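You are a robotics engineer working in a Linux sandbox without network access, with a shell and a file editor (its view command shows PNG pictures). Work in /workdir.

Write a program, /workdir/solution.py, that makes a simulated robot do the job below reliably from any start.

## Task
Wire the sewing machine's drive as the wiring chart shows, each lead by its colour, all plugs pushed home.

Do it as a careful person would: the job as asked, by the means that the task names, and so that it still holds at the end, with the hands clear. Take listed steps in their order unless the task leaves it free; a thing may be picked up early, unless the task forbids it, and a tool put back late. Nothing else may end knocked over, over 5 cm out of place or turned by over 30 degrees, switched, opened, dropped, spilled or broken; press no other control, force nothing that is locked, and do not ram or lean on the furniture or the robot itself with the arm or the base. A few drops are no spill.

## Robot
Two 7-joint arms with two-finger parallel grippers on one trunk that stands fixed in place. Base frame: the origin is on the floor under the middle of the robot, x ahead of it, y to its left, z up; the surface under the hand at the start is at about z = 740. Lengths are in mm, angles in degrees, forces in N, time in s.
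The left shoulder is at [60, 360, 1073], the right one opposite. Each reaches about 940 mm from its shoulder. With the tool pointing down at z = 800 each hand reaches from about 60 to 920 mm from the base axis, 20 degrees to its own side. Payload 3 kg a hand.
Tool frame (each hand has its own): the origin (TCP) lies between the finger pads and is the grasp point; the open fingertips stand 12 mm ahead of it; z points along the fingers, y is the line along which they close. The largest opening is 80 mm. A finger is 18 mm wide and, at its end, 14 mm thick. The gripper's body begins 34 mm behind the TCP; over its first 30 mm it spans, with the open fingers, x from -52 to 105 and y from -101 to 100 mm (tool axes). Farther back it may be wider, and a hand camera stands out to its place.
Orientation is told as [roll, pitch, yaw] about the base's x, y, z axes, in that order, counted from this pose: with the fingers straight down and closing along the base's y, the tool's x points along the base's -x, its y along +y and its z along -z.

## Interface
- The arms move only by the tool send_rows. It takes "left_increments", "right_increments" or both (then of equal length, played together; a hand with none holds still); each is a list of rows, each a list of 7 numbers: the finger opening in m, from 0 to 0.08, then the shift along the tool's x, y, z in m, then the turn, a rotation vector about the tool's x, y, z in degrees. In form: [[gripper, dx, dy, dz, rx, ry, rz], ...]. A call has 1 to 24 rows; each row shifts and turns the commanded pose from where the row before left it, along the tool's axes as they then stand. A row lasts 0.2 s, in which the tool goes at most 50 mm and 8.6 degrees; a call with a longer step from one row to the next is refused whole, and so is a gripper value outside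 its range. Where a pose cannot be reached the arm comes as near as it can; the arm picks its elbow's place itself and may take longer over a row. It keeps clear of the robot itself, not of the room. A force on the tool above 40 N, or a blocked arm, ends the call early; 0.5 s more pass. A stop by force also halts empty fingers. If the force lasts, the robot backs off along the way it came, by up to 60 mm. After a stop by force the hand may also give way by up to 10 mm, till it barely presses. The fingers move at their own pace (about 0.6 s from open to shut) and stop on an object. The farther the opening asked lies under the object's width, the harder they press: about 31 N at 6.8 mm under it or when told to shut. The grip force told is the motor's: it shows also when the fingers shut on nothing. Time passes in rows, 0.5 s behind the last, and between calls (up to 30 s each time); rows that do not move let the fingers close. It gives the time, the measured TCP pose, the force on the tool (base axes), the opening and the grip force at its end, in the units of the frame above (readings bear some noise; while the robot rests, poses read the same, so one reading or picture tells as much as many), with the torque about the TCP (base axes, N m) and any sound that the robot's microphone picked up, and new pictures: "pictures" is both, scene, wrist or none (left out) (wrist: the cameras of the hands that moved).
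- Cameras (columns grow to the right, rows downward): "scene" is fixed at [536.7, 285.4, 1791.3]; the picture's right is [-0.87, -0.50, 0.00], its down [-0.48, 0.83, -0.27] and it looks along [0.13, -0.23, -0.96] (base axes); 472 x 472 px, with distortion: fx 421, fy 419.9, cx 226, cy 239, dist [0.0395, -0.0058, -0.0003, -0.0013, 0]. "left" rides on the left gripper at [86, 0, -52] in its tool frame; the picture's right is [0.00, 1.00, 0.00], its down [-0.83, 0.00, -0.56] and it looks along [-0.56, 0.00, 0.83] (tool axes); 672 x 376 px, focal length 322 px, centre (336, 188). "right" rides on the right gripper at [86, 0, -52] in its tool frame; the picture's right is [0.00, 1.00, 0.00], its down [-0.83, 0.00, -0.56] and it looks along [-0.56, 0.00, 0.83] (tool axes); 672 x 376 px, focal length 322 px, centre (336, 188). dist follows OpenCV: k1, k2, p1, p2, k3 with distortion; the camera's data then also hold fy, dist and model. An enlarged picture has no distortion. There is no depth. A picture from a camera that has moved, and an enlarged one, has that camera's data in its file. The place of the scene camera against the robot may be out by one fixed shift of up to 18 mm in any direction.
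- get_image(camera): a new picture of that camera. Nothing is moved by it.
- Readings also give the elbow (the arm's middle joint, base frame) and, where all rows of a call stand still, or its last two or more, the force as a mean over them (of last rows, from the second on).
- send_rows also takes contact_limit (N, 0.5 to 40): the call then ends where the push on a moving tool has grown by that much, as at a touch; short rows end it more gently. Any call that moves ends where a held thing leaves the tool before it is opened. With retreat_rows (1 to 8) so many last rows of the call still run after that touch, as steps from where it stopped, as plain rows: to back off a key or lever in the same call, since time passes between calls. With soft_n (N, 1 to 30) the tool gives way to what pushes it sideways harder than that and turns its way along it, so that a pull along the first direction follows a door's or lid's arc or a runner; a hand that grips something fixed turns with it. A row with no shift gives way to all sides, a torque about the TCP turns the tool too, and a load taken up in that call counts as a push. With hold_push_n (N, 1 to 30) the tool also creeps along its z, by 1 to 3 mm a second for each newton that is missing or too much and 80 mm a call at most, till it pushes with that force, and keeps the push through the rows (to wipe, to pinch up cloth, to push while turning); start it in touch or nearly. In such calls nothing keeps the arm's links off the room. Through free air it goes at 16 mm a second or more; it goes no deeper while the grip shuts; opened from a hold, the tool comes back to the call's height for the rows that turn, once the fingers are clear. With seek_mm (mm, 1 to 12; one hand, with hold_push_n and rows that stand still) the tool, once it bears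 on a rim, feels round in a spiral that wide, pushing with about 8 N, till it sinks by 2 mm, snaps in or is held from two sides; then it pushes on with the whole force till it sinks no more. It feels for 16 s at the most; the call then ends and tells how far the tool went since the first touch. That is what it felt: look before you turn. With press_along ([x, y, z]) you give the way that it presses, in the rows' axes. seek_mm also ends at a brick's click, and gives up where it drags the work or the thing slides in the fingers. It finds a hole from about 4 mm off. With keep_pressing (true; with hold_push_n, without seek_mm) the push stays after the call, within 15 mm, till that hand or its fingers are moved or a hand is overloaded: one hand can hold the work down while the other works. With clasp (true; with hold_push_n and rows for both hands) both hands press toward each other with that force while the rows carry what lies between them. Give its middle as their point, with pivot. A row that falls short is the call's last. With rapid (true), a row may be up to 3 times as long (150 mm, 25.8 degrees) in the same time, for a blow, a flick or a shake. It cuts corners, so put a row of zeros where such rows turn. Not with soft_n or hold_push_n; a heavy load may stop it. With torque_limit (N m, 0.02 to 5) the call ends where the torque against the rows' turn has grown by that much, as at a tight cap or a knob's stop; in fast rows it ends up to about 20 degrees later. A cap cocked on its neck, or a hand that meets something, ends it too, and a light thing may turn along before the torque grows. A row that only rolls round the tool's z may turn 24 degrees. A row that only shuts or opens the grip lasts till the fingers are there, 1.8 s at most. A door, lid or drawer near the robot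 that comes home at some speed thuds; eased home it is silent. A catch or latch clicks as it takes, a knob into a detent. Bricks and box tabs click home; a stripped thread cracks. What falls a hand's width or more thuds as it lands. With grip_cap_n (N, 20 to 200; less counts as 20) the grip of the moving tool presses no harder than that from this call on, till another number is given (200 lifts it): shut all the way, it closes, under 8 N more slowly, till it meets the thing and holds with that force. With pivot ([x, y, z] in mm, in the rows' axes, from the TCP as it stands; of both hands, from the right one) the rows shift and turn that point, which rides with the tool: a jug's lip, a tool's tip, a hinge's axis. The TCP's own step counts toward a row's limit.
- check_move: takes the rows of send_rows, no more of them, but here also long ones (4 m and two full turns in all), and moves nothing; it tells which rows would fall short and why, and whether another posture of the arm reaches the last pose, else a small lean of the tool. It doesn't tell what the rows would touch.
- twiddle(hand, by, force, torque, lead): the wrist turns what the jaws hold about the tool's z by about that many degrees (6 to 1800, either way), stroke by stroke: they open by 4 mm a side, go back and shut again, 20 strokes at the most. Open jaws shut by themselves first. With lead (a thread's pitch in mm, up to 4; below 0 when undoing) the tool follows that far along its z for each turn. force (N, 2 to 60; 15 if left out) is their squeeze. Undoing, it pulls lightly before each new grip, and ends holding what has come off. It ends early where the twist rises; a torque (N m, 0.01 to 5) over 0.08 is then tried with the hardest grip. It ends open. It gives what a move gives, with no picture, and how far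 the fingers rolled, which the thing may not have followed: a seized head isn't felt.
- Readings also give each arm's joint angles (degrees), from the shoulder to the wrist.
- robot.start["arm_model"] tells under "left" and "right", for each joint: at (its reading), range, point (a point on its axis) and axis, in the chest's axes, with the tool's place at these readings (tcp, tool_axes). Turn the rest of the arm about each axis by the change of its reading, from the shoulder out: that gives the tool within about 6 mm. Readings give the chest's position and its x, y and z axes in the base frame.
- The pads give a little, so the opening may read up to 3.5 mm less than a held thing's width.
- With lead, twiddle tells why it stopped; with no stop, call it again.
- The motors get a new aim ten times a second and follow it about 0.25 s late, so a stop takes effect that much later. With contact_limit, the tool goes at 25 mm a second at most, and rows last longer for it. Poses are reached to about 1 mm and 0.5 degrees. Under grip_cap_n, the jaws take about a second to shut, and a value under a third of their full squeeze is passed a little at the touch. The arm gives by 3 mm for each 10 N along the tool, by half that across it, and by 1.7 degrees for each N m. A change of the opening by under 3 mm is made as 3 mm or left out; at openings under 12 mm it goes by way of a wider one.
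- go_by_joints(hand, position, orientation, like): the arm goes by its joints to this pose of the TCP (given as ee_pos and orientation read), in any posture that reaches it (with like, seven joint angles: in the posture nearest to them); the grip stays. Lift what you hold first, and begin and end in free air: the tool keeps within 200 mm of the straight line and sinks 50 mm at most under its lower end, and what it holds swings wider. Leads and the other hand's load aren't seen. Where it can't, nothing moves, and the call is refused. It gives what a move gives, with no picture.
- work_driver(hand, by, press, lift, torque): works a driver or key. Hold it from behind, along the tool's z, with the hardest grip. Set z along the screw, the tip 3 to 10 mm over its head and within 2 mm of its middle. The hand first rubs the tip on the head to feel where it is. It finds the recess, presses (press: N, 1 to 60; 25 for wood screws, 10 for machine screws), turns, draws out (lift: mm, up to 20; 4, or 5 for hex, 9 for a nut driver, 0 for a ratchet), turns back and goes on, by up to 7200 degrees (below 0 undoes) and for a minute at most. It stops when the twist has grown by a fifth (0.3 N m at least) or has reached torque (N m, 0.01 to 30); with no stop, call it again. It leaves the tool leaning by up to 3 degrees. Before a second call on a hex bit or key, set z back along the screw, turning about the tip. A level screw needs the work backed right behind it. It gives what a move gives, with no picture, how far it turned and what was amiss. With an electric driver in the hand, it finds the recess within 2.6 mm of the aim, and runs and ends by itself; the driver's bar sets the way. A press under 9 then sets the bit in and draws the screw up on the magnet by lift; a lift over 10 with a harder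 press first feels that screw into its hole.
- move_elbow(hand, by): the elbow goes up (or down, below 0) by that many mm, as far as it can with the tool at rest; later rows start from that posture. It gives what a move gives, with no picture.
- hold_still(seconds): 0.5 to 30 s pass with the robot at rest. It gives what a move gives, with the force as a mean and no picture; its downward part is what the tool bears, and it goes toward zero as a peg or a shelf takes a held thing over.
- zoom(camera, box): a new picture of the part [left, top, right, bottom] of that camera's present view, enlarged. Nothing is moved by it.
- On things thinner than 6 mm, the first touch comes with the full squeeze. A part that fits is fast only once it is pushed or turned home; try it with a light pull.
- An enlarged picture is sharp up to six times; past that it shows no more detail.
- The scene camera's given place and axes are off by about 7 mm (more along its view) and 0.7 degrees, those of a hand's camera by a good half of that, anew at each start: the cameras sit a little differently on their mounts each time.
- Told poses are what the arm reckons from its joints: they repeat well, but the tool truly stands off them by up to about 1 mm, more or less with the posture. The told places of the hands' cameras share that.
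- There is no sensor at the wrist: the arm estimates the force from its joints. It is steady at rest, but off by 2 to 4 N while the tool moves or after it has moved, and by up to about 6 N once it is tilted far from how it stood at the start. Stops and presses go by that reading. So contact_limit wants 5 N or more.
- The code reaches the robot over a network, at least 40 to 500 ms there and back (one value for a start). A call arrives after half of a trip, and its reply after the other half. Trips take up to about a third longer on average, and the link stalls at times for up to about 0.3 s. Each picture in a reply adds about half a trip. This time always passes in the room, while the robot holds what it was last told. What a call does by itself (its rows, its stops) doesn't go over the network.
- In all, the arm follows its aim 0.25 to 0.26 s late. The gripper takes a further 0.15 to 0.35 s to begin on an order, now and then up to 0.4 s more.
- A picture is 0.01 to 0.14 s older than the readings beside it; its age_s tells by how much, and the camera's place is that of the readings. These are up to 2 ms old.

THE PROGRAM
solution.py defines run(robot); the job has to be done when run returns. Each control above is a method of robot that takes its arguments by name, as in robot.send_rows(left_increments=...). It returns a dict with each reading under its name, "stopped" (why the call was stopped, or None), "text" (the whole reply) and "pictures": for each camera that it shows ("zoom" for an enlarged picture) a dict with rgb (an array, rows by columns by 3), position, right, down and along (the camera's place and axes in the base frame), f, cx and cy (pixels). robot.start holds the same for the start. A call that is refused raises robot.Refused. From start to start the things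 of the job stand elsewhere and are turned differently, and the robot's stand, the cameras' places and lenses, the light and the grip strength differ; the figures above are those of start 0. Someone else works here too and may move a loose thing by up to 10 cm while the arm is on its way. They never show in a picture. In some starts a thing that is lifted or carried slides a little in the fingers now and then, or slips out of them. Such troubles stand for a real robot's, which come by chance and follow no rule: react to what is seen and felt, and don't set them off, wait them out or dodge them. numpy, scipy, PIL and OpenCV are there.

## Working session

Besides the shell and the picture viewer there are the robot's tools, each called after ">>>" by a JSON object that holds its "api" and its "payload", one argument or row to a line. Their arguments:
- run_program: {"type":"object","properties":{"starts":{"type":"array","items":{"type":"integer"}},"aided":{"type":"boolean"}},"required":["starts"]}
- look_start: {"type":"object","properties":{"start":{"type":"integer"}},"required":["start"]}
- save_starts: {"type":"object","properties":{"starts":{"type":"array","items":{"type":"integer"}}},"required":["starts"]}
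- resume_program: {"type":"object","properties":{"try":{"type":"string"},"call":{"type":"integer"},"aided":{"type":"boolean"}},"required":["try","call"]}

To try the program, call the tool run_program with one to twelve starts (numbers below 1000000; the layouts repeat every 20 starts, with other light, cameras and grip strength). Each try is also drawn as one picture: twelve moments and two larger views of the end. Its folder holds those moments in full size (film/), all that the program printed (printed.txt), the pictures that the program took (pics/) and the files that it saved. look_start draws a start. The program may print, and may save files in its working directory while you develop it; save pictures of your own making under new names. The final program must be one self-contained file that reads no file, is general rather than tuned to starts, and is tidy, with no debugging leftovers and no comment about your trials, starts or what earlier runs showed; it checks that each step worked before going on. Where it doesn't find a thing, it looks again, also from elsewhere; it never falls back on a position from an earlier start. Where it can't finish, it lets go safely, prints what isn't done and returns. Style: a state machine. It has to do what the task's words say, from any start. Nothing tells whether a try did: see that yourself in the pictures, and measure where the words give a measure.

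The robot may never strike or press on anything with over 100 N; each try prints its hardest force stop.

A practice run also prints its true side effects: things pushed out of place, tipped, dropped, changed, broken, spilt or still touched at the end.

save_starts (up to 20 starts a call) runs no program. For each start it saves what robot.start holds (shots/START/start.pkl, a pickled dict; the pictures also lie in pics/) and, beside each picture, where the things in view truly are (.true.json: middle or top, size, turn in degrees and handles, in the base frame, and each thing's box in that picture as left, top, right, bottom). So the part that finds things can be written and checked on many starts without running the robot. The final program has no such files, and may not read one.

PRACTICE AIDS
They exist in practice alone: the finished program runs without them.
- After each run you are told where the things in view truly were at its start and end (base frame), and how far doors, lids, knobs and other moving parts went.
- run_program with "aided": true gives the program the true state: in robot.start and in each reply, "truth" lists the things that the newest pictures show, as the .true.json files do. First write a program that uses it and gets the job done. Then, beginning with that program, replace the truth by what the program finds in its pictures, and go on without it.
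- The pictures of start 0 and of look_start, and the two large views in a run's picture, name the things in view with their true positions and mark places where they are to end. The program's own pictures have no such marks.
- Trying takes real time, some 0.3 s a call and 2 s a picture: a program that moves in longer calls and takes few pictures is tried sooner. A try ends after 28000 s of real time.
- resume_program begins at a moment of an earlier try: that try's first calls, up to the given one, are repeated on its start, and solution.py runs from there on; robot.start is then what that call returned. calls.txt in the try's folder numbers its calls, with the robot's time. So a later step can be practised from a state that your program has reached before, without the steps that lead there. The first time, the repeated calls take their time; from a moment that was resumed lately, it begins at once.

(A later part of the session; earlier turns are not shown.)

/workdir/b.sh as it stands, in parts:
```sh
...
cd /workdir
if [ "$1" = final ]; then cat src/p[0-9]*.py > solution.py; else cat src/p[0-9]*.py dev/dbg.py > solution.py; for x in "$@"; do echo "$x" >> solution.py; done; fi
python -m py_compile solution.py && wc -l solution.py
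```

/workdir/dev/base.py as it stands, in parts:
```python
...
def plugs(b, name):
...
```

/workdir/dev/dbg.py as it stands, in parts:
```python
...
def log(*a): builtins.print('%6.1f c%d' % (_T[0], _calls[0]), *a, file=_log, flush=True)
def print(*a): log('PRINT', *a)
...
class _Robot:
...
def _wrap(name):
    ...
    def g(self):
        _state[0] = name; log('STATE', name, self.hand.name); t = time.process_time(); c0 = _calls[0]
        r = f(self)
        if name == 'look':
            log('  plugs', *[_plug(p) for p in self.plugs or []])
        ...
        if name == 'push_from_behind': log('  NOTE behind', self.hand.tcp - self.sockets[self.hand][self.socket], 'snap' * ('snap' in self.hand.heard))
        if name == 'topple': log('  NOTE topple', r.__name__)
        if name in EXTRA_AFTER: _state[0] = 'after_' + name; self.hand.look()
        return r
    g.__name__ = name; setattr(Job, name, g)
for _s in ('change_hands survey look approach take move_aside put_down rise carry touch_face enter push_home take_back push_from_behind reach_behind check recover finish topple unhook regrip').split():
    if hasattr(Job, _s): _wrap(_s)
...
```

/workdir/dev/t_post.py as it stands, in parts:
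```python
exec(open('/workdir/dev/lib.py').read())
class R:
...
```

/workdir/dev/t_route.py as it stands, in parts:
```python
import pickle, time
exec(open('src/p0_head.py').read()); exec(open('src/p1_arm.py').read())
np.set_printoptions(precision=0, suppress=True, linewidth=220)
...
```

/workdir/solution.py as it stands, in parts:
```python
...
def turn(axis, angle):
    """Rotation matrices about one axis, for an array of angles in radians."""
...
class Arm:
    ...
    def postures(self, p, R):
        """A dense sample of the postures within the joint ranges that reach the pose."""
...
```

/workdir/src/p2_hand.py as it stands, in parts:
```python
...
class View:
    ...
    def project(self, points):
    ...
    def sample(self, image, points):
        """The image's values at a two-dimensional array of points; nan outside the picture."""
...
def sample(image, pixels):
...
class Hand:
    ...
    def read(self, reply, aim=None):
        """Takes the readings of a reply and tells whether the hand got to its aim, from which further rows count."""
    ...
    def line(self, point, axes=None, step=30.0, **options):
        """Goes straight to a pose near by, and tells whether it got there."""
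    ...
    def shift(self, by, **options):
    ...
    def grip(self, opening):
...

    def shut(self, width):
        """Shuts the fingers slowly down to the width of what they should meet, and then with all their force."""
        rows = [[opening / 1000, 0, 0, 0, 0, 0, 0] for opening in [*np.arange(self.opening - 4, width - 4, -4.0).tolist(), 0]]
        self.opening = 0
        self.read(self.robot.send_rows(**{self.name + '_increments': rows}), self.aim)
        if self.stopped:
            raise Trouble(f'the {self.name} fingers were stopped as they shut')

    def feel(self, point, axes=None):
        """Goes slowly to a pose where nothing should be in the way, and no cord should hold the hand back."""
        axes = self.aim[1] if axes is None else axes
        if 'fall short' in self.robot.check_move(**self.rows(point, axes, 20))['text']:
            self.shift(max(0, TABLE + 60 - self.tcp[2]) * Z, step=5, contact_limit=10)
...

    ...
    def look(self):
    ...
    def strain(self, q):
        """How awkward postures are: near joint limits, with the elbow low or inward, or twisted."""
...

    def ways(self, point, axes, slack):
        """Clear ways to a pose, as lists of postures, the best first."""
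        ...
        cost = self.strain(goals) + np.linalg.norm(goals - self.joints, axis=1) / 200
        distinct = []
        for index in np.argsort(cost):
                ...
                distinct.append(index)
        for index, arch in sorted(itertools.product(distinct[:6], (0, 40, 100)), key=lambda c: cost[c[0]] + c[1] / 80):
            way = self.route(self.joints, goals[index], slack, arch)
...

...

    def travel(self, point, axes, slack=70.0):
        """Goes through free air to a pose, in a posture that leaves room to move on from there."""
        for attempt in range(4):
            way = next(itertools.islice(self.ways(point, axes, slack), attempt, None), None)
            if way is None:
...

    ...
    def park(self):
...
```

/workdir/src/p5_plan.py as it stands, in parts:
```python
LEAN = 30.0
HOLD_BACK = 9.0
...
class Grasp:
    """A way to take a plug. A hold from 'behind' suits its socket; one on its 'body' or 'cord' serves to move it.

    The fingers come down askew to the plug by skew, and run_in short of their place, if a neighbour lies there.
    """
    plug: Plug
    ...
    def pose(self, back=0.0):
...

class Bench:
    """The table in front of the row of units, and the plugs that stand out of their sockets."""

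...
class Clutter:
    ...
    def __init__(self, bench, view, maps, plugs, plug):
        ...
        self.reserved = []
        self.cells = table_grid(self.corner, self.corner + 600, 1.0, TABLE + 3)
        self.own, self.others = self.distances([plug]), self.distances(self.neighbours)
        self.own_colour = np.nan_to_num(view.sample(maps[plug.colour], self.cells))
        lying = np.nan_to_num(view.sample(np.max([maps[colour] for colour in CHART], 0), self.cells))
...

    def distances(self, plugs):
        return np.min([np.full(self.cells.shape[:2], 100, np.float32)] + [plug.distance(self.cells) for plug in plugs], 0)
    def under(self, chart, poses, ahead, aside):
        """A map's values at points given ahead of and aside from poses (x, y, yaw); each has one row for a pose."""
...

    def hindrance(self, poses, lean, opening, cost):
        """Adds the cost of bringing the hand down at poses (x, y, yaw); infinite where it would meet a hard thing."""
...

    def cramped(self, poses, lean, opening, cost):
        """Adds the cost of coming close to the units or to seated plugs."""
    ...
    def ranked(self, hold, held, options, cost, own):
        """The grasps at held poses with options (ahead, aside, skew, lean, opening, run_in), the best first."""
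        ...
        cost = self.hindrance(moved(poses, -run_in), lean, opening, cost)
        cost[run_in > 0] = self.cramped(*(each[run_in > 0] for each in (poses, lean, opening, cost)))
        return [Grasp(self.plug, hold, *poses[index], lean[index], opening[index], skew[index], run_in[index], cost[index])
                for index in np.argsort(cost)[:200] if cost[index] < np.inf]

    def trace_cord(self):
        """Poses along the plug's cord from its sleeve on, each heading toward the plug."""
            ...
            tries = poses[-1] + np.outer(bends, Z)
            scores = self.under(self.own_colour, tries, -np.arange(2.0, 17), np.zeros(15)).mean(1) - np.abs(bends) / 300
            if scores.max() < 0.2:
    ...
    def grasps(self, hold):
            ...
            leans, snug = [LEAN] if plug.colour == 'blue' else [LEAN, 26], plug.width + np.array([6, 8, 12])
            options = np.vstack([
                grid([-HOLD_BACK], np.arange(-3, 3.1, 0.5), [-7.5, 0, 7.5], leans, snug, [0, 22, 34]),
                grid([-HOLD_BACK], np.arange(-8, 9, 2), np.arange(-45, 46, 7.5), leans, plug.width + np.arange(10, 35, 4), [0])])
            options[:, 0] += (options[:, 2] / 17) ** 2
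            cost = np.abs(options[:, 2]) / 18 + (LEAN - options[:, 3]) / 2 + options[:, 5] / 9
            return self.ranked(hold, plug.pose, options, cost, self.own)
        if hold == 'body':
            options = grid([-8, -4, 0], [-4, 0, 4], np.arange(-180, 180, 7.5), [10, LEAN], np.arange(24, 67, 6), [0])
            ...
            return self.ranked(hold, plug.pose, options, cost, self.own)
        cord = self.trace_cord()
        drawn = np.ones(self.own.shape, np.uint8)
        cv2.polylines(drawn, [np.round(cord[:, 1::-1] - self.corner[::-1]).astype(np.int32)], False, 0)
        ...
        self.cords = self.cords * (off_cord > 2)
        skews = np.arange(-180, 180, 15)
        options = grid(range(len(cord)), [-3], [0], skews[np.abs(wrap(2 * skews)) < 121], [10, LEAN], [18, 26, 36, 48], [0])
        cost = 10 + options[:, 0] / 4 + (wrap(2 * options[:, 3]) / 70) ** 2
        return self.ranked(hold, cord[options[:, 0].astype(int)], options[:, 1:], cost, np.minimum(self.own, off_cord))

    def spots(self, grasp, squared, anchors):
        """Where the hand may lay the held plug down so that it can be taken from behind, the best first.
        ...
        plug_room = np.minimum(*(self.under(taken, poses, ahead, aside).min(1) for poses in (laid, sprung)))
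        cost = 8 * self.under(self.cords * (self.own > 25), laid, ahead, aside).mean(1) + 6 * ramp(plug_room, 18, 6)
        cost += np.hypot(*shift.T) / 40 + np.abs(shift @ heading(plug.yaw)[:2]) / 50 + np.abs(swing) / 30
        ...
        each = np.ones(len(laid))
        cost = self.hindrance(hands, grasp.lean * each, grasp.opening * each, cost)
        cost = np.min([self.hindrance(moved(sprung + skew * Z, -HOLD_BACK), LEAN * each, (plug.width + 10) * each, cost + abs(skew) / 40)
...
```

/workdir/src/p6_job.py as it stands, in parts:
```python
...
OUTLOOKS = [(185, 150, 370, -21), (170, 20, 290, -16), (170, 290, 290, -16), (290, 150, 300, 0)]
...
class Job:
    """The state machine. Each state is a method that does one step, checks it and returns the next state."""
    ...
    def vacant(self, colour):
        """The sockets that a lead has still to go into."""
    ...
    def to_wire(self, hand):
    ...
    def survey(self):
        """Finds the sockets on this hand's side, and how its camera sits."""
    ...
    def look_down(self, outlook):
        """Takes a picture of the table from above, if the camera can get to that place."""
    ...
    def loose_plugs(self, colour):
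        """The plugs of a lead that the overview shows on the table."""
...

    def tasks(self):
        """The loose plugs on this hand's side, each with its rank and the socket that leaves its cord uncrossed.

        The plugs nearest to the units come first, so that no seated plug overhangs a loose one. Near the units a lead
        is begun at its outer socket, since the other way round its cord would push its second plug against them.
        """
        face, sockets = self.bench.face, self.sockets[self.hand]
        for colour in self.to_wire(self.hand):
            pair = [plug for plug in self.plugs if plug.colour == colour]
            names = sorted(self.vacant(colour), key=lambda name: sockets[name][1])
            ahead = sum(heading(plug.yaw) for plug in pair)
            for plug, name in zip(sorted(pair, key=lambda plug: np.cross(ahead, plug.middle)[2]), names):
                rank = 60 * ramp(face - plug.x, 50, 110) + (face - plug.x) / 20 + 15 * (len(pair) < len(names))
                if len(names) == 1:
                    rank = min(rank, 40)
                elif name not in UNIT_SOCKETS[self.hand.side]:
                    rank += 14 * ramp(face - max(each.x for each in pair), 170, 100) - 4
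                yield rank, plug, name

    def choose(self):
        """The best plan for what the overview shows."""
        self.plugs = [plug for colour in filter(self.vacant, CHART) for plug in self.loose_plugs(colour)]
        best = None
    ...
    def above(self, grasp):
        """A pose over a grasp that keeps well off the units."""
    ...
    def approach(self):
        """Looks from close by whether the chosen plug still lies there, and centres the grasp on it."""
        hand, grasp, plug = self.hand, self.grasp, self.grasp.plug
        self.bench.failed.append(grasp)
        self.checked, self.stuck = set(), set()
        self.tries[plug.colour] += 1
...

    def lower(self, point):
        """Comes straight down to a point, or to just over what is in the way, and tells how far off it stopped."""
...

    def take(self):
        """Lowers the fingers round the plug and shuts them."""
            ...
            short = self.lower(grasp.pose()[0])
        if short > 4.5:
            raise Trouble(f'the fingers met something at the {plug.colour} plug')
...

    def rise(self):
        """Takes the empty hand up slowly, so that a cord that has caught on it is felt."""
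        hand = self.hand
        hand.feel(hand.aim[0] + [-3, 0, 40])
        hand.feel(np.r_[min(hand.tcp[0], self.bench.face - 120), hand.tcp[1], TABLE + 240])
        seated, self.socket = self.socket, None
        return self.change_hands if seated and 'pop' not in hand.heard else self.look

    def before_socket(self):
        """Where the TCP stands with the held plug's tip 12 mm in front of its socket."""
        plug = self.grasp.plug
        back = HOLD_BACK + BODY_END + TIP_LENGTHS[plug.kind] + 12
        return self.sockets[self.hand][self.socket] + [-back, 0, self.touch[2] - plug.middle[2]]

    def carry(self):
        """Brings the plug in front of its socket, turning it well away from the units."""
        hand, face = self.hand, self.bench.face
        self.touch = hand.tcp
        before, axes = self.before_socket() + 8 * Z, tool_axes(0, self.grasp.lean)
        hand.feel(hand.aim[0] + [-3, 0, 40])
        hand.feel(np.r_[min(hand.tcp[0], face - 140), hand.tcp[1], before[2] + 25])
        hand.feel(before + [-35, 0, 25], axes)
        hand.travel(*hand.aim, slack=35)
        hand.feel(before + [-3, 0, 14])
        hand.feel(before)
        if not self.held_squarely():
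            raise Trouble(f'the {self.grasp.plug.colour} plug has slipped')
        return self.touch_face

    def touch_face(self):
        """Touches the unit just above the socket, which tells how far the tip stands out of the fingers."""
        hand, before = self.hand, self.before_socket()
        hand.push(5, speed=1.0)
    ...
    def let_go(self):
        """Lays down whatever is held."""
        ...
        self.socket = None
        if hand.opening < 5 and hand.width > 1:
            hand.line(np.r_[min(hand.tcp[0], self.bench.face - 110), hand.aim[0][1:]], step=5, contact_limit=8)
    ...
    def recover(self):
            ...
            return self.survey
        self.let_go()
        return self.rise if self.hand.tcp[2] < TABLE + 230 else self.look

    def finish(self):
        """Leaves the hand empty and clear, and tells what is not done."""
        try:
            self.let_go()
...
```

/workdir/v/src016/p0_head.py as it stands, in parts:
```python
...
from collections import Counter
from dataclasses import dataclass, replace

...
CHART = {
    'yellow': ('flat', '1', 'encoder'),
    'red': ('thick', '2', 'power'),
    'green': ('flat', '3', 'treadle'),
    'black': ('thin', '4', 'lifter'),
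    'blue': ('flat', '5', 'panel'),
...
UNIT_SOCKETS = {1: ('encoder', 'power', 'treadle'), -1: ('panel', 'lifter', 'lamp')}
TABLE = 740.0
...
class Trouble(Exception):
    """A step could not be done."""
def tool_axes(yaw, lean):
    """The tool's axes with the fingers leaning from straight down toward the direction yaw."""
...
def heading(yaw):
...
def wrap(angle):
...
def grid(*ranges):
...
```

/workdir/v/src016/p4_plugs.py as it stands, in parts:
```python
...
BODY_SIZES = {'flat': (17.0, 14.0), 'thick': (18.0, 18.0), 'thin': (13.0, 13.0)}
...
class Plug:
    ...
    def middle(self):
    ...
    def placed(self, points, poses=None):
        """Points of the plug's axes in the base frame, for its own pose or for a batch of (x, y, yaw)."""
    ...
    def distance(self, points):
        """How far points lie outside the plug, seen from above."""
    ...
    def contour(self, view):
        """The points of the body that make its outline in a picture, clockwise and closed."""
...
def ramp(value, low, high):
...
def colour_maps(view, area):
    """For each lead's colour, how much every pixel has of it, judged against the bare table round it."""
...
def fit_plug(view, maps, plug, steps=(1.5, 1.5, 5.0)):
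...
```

```bash
cd /workdir && mkdir -p v/src018 && cp src/*.py v/src018/ && cat > dev/ed.py <<'E'
H,P,J,D,S4,S3,S0=['/workdir/'+p for p in ('src/p2_hand.py','src/p5_plan.py','src/p6_job.py','dev/dbg.py','src/p4_plugs.py','src/p3_sockets.py','src/p0_head.py')]
def sub(path, a, b):
    s=open(path).read(); assert s.count(a)==1,(path,a,s.count(a)); open(path,'w').write(s.replace(a,b))
def between(path, a, b, new):
    s=open(path).read(); assert s.count(a)==1,(path,a,s.count(a)); i=s.index(a); j=s.index(b,i) if b else len(s); open(path,'w').write(s[:i]+new+s[j:])
E
python - <<'E'
exec(open('/workdir/dev/ed.py').read())
between(H,"    def shut(self","    def feel(",'''    def shut(self, width):
        """Shuts the fingers slowly down to the width of what they should meet, and then with all their force."""
        self.opening = 0
        for _ in range(4):
            rows = [[opening / 1000, 0, 0, 0, 0, 0, 0] for opening in [*np.arange(self.width - 4, width - 4, -4.0).tolist(), 0]]
            self.read(self.robot.send_rows(**{self.name + '_increments': rows}), self.aim)
            if 'left the tool' not in self.stopped:
                break
        if self.stopped:
            raise Trouble(f'the {self.name} fingers were stopped as they shut')

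''')
between(H,"    def ways(self","        distinct = []",'''    def ways(self, point, axes, slack, onward):
        """Clear ways to a pose, as lists of postures, the best first."""
        goals = self.arm.postures(point, axes)
        later = self.arm.postures(onward, axes) if onward is not None else []
        if not len(goals):
            return
        cost = self.strain(goals) + np.linalg.norm(goals - self.joints, axis=1) / 200
        if len(later):
            cost += np.min(self.strain(later) + np.linalg.norm(goals[:, None] - later, axis=2) / 15, 1)
''')
sub(H,"distinct[:6]","distinct[:12]")
sub(H,'''    def travel(self, point, axes, slack=70.0):
        """Goes through free air to a pose, in a posture that leaves room to move on from there."""''','''    def travel(self, point, axes, slack=70.0, onward=None):
        """Goes through free air to a pose, in a posture that leaves room to move on from there, or to a given point."""''')
sub(H,"self.ways(point, axes, slack)","self.ways(point, axes, slack, onward)")

between(P,"        self.own_colour = np.nan","    def distances(",'''        seen = {colour: np.nan_to_num(view.sample(maps[colour], self.cells)) for colour in CHART}
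        self.cord = self.trace_cord(seen[plug.colour])
        drawn = np.ones(self.own.shape, np.uint8)
        cv2.polylines(drawn, [np.round(self.cord[:, 1::-1] - self.corner[::-1]).astype(np.int32)], False, 0)
        self.off_cord = cv2.distanceTransform(drawn, cv2.DIST_L2, 3) - 2.5
        seen[plug.colour] *= self.off_cord > 2
        for each in plugs:
            outline = np.zeros(view.rgb.shape[:2], np.float32)
            cv2.fillPoly(outline, [np.round(view.project(each.placed(each.contour(view)))).astype(np.int32)], 1)
            outline = np.nan_to_num(view.sample(cv2.dilate(outline, np.ones((7, 7))), self.cells))
            for colour in {each.colour, 'black', 'white'}:
                seen[colour] *= (1 - outline) * (each.distance(self.cells) > 3)
        self.cords = ramp(np.max(list(seen.values()), 0), 0.5, 0.9).astype(np.float32)

''')
sub(P,"self.corner + 600, 1.0, TABLE + 3)","self.corner + 600, 1.0, TABLE + 6)")
between(P,"    def hindrance(","    def cramped(",'''    def snag(self, poses, opening):
        """The cost of other cords under the fingers at poses (x, y, yaw), and of those caught between them."""
        ahead, out, side = grid(np.linspace(-6, 8, 6), np.linspace(1, 15, 6), [-1, 1]).T
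        below = self.under(self.cords, poses, ahead, side * (opening[:, None] / 2 + out)).mean(1)
        ahead, across = grid(np.linspace(-10, 12, 7), np.linspace(-0.5, 0.5, 21)).T
        between = self.under(self.cords, poses, ahead, opening[:, None] * across).mean(1) * opening * 22
        return 3 * ramp(below, 0.01, 0.15) + 9 * ramp(between, 6, 45)

    def hindrance(self, poses, lean, opening, cost):
        """Adds the cost of bringing the hand down at poses (x, y, yaw); infinite where it would meet a hard thing."""
        finger_room = self.finger_room(self.others, poses, opening)
        ahead, out, side = grid(np.linspace(-10, 12, 7), np.linspace(0, 0.5, 5), [-1, 1]).T
        between = self.under(self.others, poses, ahead, side * opening[:, None] * out).min(1)
        ahead, aside = grid(np.linspace(-125, -97, 6), np.linspace(-23, 23, 9)).T
        camera_room = np.where(lean > 26, self.under(self.others, poses, ahead, aside).min(1), 100)
        cost = cost + self.snag(poses, opening) + 3 * ramp(finger_room, 4, 0.5) ** 2 + 1.5 * ramp(camera_room, 8, 1)
        cost[(finger_room < 0.7) | (between < 0.5) | (camera_room < 1)] = np.inf
        for grasp in self.bench.failed:
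            near = np.hypot(*(poses[:, :2] - grasp.pose(grasp.run_in)[0][:2]).T) < 10
            cost += 4 * (near & (np.abs(wrap(poses[:, 2] - grasp.yaw)) < 20))
        return self.cramped(poses, lean, opening, cost)

''')
between(P,"        cost[run_in > 0] = self.cramped","        return [Grasp(self.plug",'''        runs = run_in != 0
        if runs.any():
            pushed = 3 * ramp(self.finger_room(self.others, poses[runs], opening[runs]), 2, -6)
            swept = self.snag(poses[runs], opening[runs]) * np.where(run_in[runs] > 0, 0.5, 0.2)
            cost[runs] = self.cramped(poses[runs], lean[runs], opening[runs], cost[runs] + pushed + swept)
''')
sub(P,"    def trace_cord(self):","    def trace_cord(self, colour_map):")
sub(P,"self.under(self.own_colour, tries","self.under(colour_map, tries")
between(P,"            options = np.vstack([\n                grid([-HOLD","            return self.ranked(hold, plug.pose, options, cost, self.own)\n        if hold == 'body'",'''            options = np.vstack([
                grid([0], np.arange(-3, 3.1, 0.5), [-7.5, 0, 7.5], leans, snug, [0, 22, 34, -24, -46]),
                grid([0, 1], np.arange(-8, 9, 2), np.arange(-45, 46, 7.5), leans, plug.width + np.arange(10, 40, 4), [0])])
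            cost = options[:, 0] * 0.7 + np.abs(options[:, 2]) / 18 + (LEAN - options[:, 3]) / 2 + np.abs(options[:, 5]) / 14
            options[:, 0] = (options[:, 2] / (17 + 15 * options[:, 0])) ** 2 - HOLD_BACK
''')
between(P,"        cord = self.trace_cord()\n","    def spots(",'''        skews = np.arange(-180, 180, 15)
        options = grid(range(len(self.cord)), [-3], [0], skews[np.abs(wrap(2 * skews)) < 121], [10, LEAN], [18, 26, 36, 48], [0])
        cost = 8 + options[:, 0] / 4 + (wrap(2 * options[:, 3]) / 70) ** 2
        return self.ranked(hold, self.cord[options[:, 0].astype(int)], options[:, 1:], cost, np.minimum(self.own, self.off_cord))

''')
sub(P,"self.under(self.cords * (self.own > 25), laid","self.under(self.cords, laid")
sub(P,"        cost = self.hindrance(hands, grasp.lean * each, grasp.opening * each, cost)","        cost = self.hindrance(hands, grasp.lean * each, (plug.width + 9) * each, cost)")
sub(P,'''    The fingers come down askew to the plug by skew, and run_in short of their place, if a neighbour lies there.
''','''    The fingers come down askew to the plug by skew. If a neighbour or a cord lies at their place, they come down
    run_in short of it, or beyond it if that is below 0, and push the thing away as they run along the plug.
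''')
sub(P,"class Bench:\n",'''def slack_loop(first, second):
    """Points along the loop in which a lead comes to lie between two sockets."""
    share = np.linspace(-1, 1, 60)[:, None]
    depth = 240 - np.linalg.norm(second - first) ** 2 / 1100
    return (first + second) / 2 + share * (second - first) / 2 - (40 + depth * (1 - share ** 2)) * X


class Bench:
''')

between(J,"    def tasks(self","    def choose(",'''    def tasks(self):
        """The loose plugs on this hand's side, each with its rank and the socket that leaves its cord uncrossed.

        First each lead goes into its other unit, from the outermost inward, which keeps the cords off the loose plugs.
        Then they go into the control unit: those nearest to it first, and late if their loop would cover a loose plug.
        """
        sockets = self.sockets[self.hand]
        for colour in self.to_wire(self.hand):
            _, number, unit = CHART[colour]
            pair = [plug for plug in self.plugs if plug.colour == colour]
            names = sorted(self.vacant(colour), key=lambda name: sockets[name][1])
            ahead = sum(heading(plug.yaw) for plug in pair)
            for plug, name in zip(sorted(pair, key=lambda plug: np.cross(ahead, plug.middle)[2]), names):
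                if len(names) == 2:
                    rank = 40 - 20 * UNIT_SOCKETS[self.hand.side].index(unit) + 60 * (name == number) + 45 * (len(pair) < 2)
                else:
                    loop = slack_loop(sockets[number], sockets[unit])
                    covered = sum(ramp(other.distance(loop).min(), 30, 8) for other in self.plugs if other is not plug)
                    rank = 60 + 15 * ramp(self.bench.face - plug.x, 50, 110) + (self.bench.face - plug.x) / 50 + 4 * covered
                yield rank, plug, name

''')
between(J,"        self.bench.failed.append(grasp)\n","    def lower(",'''        seen_before = any(np.linalg.norm(earlier.plug.pose - plug.pose) < 5 for earlier in self.bench.failed)
        self.bench.failed.append(grasp)
        self.checked, self.stuck = set(), set()
        self.tries[plug.colour] += 1
        point, axes = self.above(grasp)
        hand.travel(point + 50 * Z, axes, onward=grasp.pose()[0])
        hand.opening = 1
        hand.line(point, axes, step=12)
        if grasp.hold != 'cord':
            view = hand.look()
            closer = fit_plug(view, colour_maps(view, plug.middle[:2] + [[-90], [90]]), plug)
            across = heading(grasp.yaw + 90)
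            off = (closer.middle - plug.middle) @ across
            if closer.match > 0.3 and abs(off) < 4:
                self.grasp = replace(grasp, x=grasp.x + 0.7 * off * across[0], y=grasp.y + 0.7 * off * across[1])
            elif not seen_before:
                raise Trouble(f'the {plug.colour} plug is not where it was seen')
        return self.straddle

''')
between(J,"    def take(self","        if short > 4.5:",'''    def straddle(self):
        """Opens the fingers only just above the plug, so that no cord that hangs there gets between them."""
        grasp = self.grasp
        self.hand.feel(grasp.pose(grasp.run_in)[0] + (BODY_SIZES[grasp.plug.kind][1] + 5) * Z)
        self.hand.grip(grasp.opening)
        return self.take

    def take(self):
        """Lowers the fingers round the plug and shuts them."""
        hand, grasp, plug = self.hand, self.grasp, self.grasp.plug
        over = 3.5 if grasp.run_in < 0 else 0
        short = over + self.lower(grasp.pose(grasp.run_in)[0] + over * Z)
        if grasp.run_in and short < 7:
            hand.line(grasp.pose()[0] + max(0.5, short) * Z, step=3, contact_limit=8)
            short = self.lower(grasp.pose()[0])
''')
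between(J,"    def rise(self","    def before_socket(",'''    def rise(self):
        """Takes the empty hand up slowly and stands its fingers upright, so that a cord that has caught there slides off."""
        hand = self.hand
        yaw = np.degrees(np.arctan2(-hand.axes[0, 1], hand.axes[1, 1]))
        try:
            if hand.tcp[2] < TABLE + 70:
                hand.feel(hand.aim[0] + [-3, 0, 36])
            hand.opening = 40
            clear = np.r_[min(hand.tcp[0], self.bench.face - 125), hand.tcp[1], hand.tcp[2] + 20]
            hand.feel(clear, tool_axes(yaw, 0))
            hand.feel(np.r_[clear[:2], TABLE + 240])
        except Trouble:
            return self.unhook
        seated, self.socket = self.socket, None
        begun = all(len(self.vacant(colour)) < 2 for colour in self.to_wire(hand))
        return self.change_hands if seated and begun and 'pop' not in hand.heard else self.look

    def unhook(self):
        """Slackens the cord that holds the hand down, and swings the fingers to all sides to shed it."""
        hand = self.hand
        self.tries['unhook'] += 1
        if self.tries['unhook'] > 16:
            return self.finish
        aside = (-40, 0, 40, -90)[self.tries['unhook'] % 4] * hand.side
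        hand.grip((70, 40, 20)[self.tries['unhook'] % 3])
        low = np.r_[min(hand.tcp[0], self.bench.face - 115), hand.tcp[1] + aside, max(hand.tcp[2] - 60, TABLE + 75)]
        for yaw, lean, tilt in (0, 0, 0), (30, -10, 20), (-30, -10, -20), (0, -20, 0):
            hand.line(low, turn(heading(yaw), np.radians(tilt))[0] @ tool_axes(yaw, lean), step=6, contact_limit=8)
        hand.shift(40 * Z, step=6, contact_limit=8)
        return self.rise

''')
sub(J,"        hand.travel(*hand.aim, slack=35)\n","        with suppress(Trouble):\n            hand.travel(*hand.aim, slack=35, onward=before + [25, 0, -8])\n")
sub(S0,"from dataclasses","from contextlib import suppress\nfrom dataclasses")
sub(J,"        if hand.opening < 5 and hand.width > 1:","        if hand.opening == 0 and hand.width > 1:")
sub(J,"""        self.let_go()
        return self.rise if self.hand.tcp[2] < TABLE + 230 else self.look
""","""        self.let_go()
        if self.hand.tcp[2] < TABLE + 230:
            return self.rise
        self.hand.line(np.r_[self.bench.face - 200, self.hand.tcp[1], TABLE + 290], step=20, contact_limit=10)
        return self.look
""")
sub(D,"finish topple unhook regrip","finish topple unhook straddle")
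sub(D,"        if name == 'topple':","        if name == 'unhook': log('  NOTE UNHOOK c%d z%d' % (c0, z0))\n        if name == 'topple':")
sub(D,"c0 = _calls[0]\n","c0 = _calls[0]; z0 = self.hand.tcp[2] - TABLE\n")
E
cat > dev/x.py <<'E'
def run(robot):
    j = _job[0] = Job(_Robot(robot)); j.hand, j.other = j.other, j.hand; j.other.park(); h = j.hand
    def pick():
        j.look_down(OUTLOOKS[0]); j.plugs = [p for c in CHART for p in j.loose_plugs(c)]
        plug = min([p for p in j.plugs if p.colour == 'green'], key=lambda p: p.x)
        plan = j.plan(plug, '3'); j.clutter, j.grasp, j.socket = plan.clutter, plan.grasp, '3'
        j.approach(); j.straddle(); j.lower(j.grasp.pose()[0]); h.shut(17); log('  NOTE w', h.width)
    def roll(way, a, b, ha, hb):
        g = j.grasp
        first, last = [(np.r_[g.x, g.y, TABLE + height], turn(heading(g.yaw), np.radians(way * tilt))[0] @ tool_axes(g.yaw, 10)) for tilt, height in ((-a, ha), (b, hb))]
        h.grip(24); h.feel(*first); h.shut(14); h.look(); h.feel(*last); h.look(); h.grip(28); h.look()
        h.feel(g.pose()[0] + 10 * Z, g.pose()[1]); j.lower(g.pose()[0]); h.shut(17); log('  NOTE w', h.width); builtins.print(h.width)
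    j.survey(); pick()
    j.grasp = replace(j.grasp, y=j.grasp.y); h.feel(h.aim[0] + 10 * Z); j.grasp = replace(j.grasp, x=j.grasp.x - 15, y=j.grasp.y - 50); h.feel(j.grasp.pose()[0] + 10 * Z); j.lower(j.grasp.pose()[0])
    n = 0
    for k in range(5):
        w = h.width
        roll(1, 17, 24 + 6 * (k > 0) + 6 * (k > 2), 20.5, 24 + 8 * (k > 0) + 9 * (k > 2))
        n += abs(h.width - w) > 1.5
        if n == 2: break
    log('  NOTE turned', n); builtins.print('turned', n)
    s = j.carry
    while s.__name__ not in ('rise', 'take_back'): s = s()
    h.look(); builtins.print(s.__name__, h.heard)
E
./b.sh && cat dev/x.py >> solution.py
```

```text
1437 solution.py
```

>>> {"api": "run_program", "payload": {
  "starts": [11],
  "aided": true
}}

```text
start 11: the program crashed; ended at 61 s after 35 calls; force stops 0; side effects: drive green lead b is still touched; picture: runs/024_start11/film.png
truly, at the start (base frame, mm): red lead middle [575.0, 266.0, 743.0]; red plug middle [612.0, 127.0, 749.0], turned 8.0 degrees; red plug middle [577.0, 122.0, 749.0], turned 8.0 degrees; yellow lead middle [524.0, 118.0, 743.0]; yellow plug middle [519.0, -28.0, 747.0], turned -17.0 degrees; yellow plug middle [485.0, -17.0, 747.0], turned -17.0 degrees; green lead middle [371.0, 140.0, 742.0]; green plug middle [436.0, 11.0, 747.0], turned 19.0 degrees; green plug middle [402.0, -1.0, 747.0], turned 19.0 degrees; blue lead middle [614.0, -299.0, 743.0]; blue plug middle [597.0, -153.0, 747.0], turned 26.0 degrees; blue plug middle [565.0, -169.0, 747.0], turned 26.0 degrees; black lead middle [526.0, -186.0, 743.0]; black plug middle [594.0, -60.0, 746.0], turned -4.0 degrees; black plug middle [559.0, -58.0, 746.0], turned -4.0 degrees; white lead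 middle [446.0, -264.0, 743.0]
truly, at the end (base frame, mm): red lead middle [575.0, 266.0, 743.0]; red plug middle [612.0, 127.0, 749.0], turned 8.0 degrees; red plug middle [577.0, 122.0, 749.0], turned 8.0 degrees; yellow lead middle [524.0, 118.0, 743.0]; yellow plug middle [519.0, -28.0, 747.0], turned -17.0 degrees; yellow plug middle [485.0, -17.0, 747.0], turned -17.0 degrees; green lead middle [344.0, 102.0, 735.0]; green plug middle [436.0, 11.0, 747.0], turned 20.0 degrees; green plug middle [390.0, -49.0, 749.0], turned 20.0 degrees; blue lead middle [614.0, -299.0, 743.0]; blue plug middle [597.0, -153.0, 747.0], turned 26.0 degrees; blue plug middle [565.0, -169.0, 747.0], turned 26.0 degrees; black lead middle [526.0, -186.0, 743.0]; black plug middle [594.0, -60.0, 746.0], turned -4.0 degrees; black plug middle [559.0, -58.0, 746.0], turned -4.0 degrees; white lead middle [446.0, -264.0, 743.0]
Traceback (most recent call last):
  File "solution.py", line 1455, in run
    roll(1, 17, 24 + 6 * (k > 0) + 6 * (k > 2), 20.5, 24 + 8 * (k > 0) + 9 * (k > 2))
    ~~~~^^^^^^^^^^^^^^^^^^^^^^^^^^^^^^^^^^^^^^^^^^^^^^^^^^^^^^^^^^^^^^^^^^^^^^^^^^^^^
  File "solution.py", line 1448, in roll
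    h.grip(24); h.feel(*first); h.shut(14); h.look(); h.feel(*last); h.look(); h.grip(28); h.look()
                                                      ~~~~~~^^^^^^^
  File "solution.py", line 246, in feel
    raise Trouble(f'the {self.name} hand is held up at {np.round(self.tcp)}')
<run_path>.Trouble: the left hand is held up at [382. -40. 763.]
```

```bash
cd /workdir; ls; ls src dev; wc -l src/*.py; cat b.sh
```

```text
__pycache__
b.sh
dev
pics
runs
shots
solution.py
src
start0
v
dev:
arm.py
at.py
base.py
cal.pkl
dbg.py
e1.py
e2.py
e3.py
e4.py
e5.py
e6.py
e7.py
ed.py
g.py
geo.py
kin.py
l.sh
lib.py
mkres.py
mont.py
r1.py
r2.py
s
s.py
s.sh
show.py
t_arm.py
t_ba.py
t_chart.py
t_hov.py
t_lay.py
t_maps.py
t_pad.py
t_pad2.py
t_pad3.py
t_plan.py
t_plug.py
t_poke.py
t_post.py
t_route.py
t_seat.py
t_sock.py
t_surv.py
x.py
x1.py
x2.py

src:
p0_head.py
p1_arm.py
p2_hand.py
p3_sockets.py
p4_plugs.py
p5_plan.py
p6_job.py
   58 src/p0_head.py
   69 src/p1_arm.py
  236 src/p2_hand.py
  132 src/p3_sockets.py
  170 src/p4_plugs.py
  221 src/p5_plan.py
  483 src/p6_job.py
 1369 total
#!/bin/bash
cd /workdir
if [ "$1" = final ]; then cat src/p[0-9]*.py > solution.py; else cat src/p[0-9]*.py dev/dbg.py > solution.py; for x in "$@"; do echo "$x" >> solution.py; done; fi
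python -m py_compile solution.py && wc -l solution.py
```

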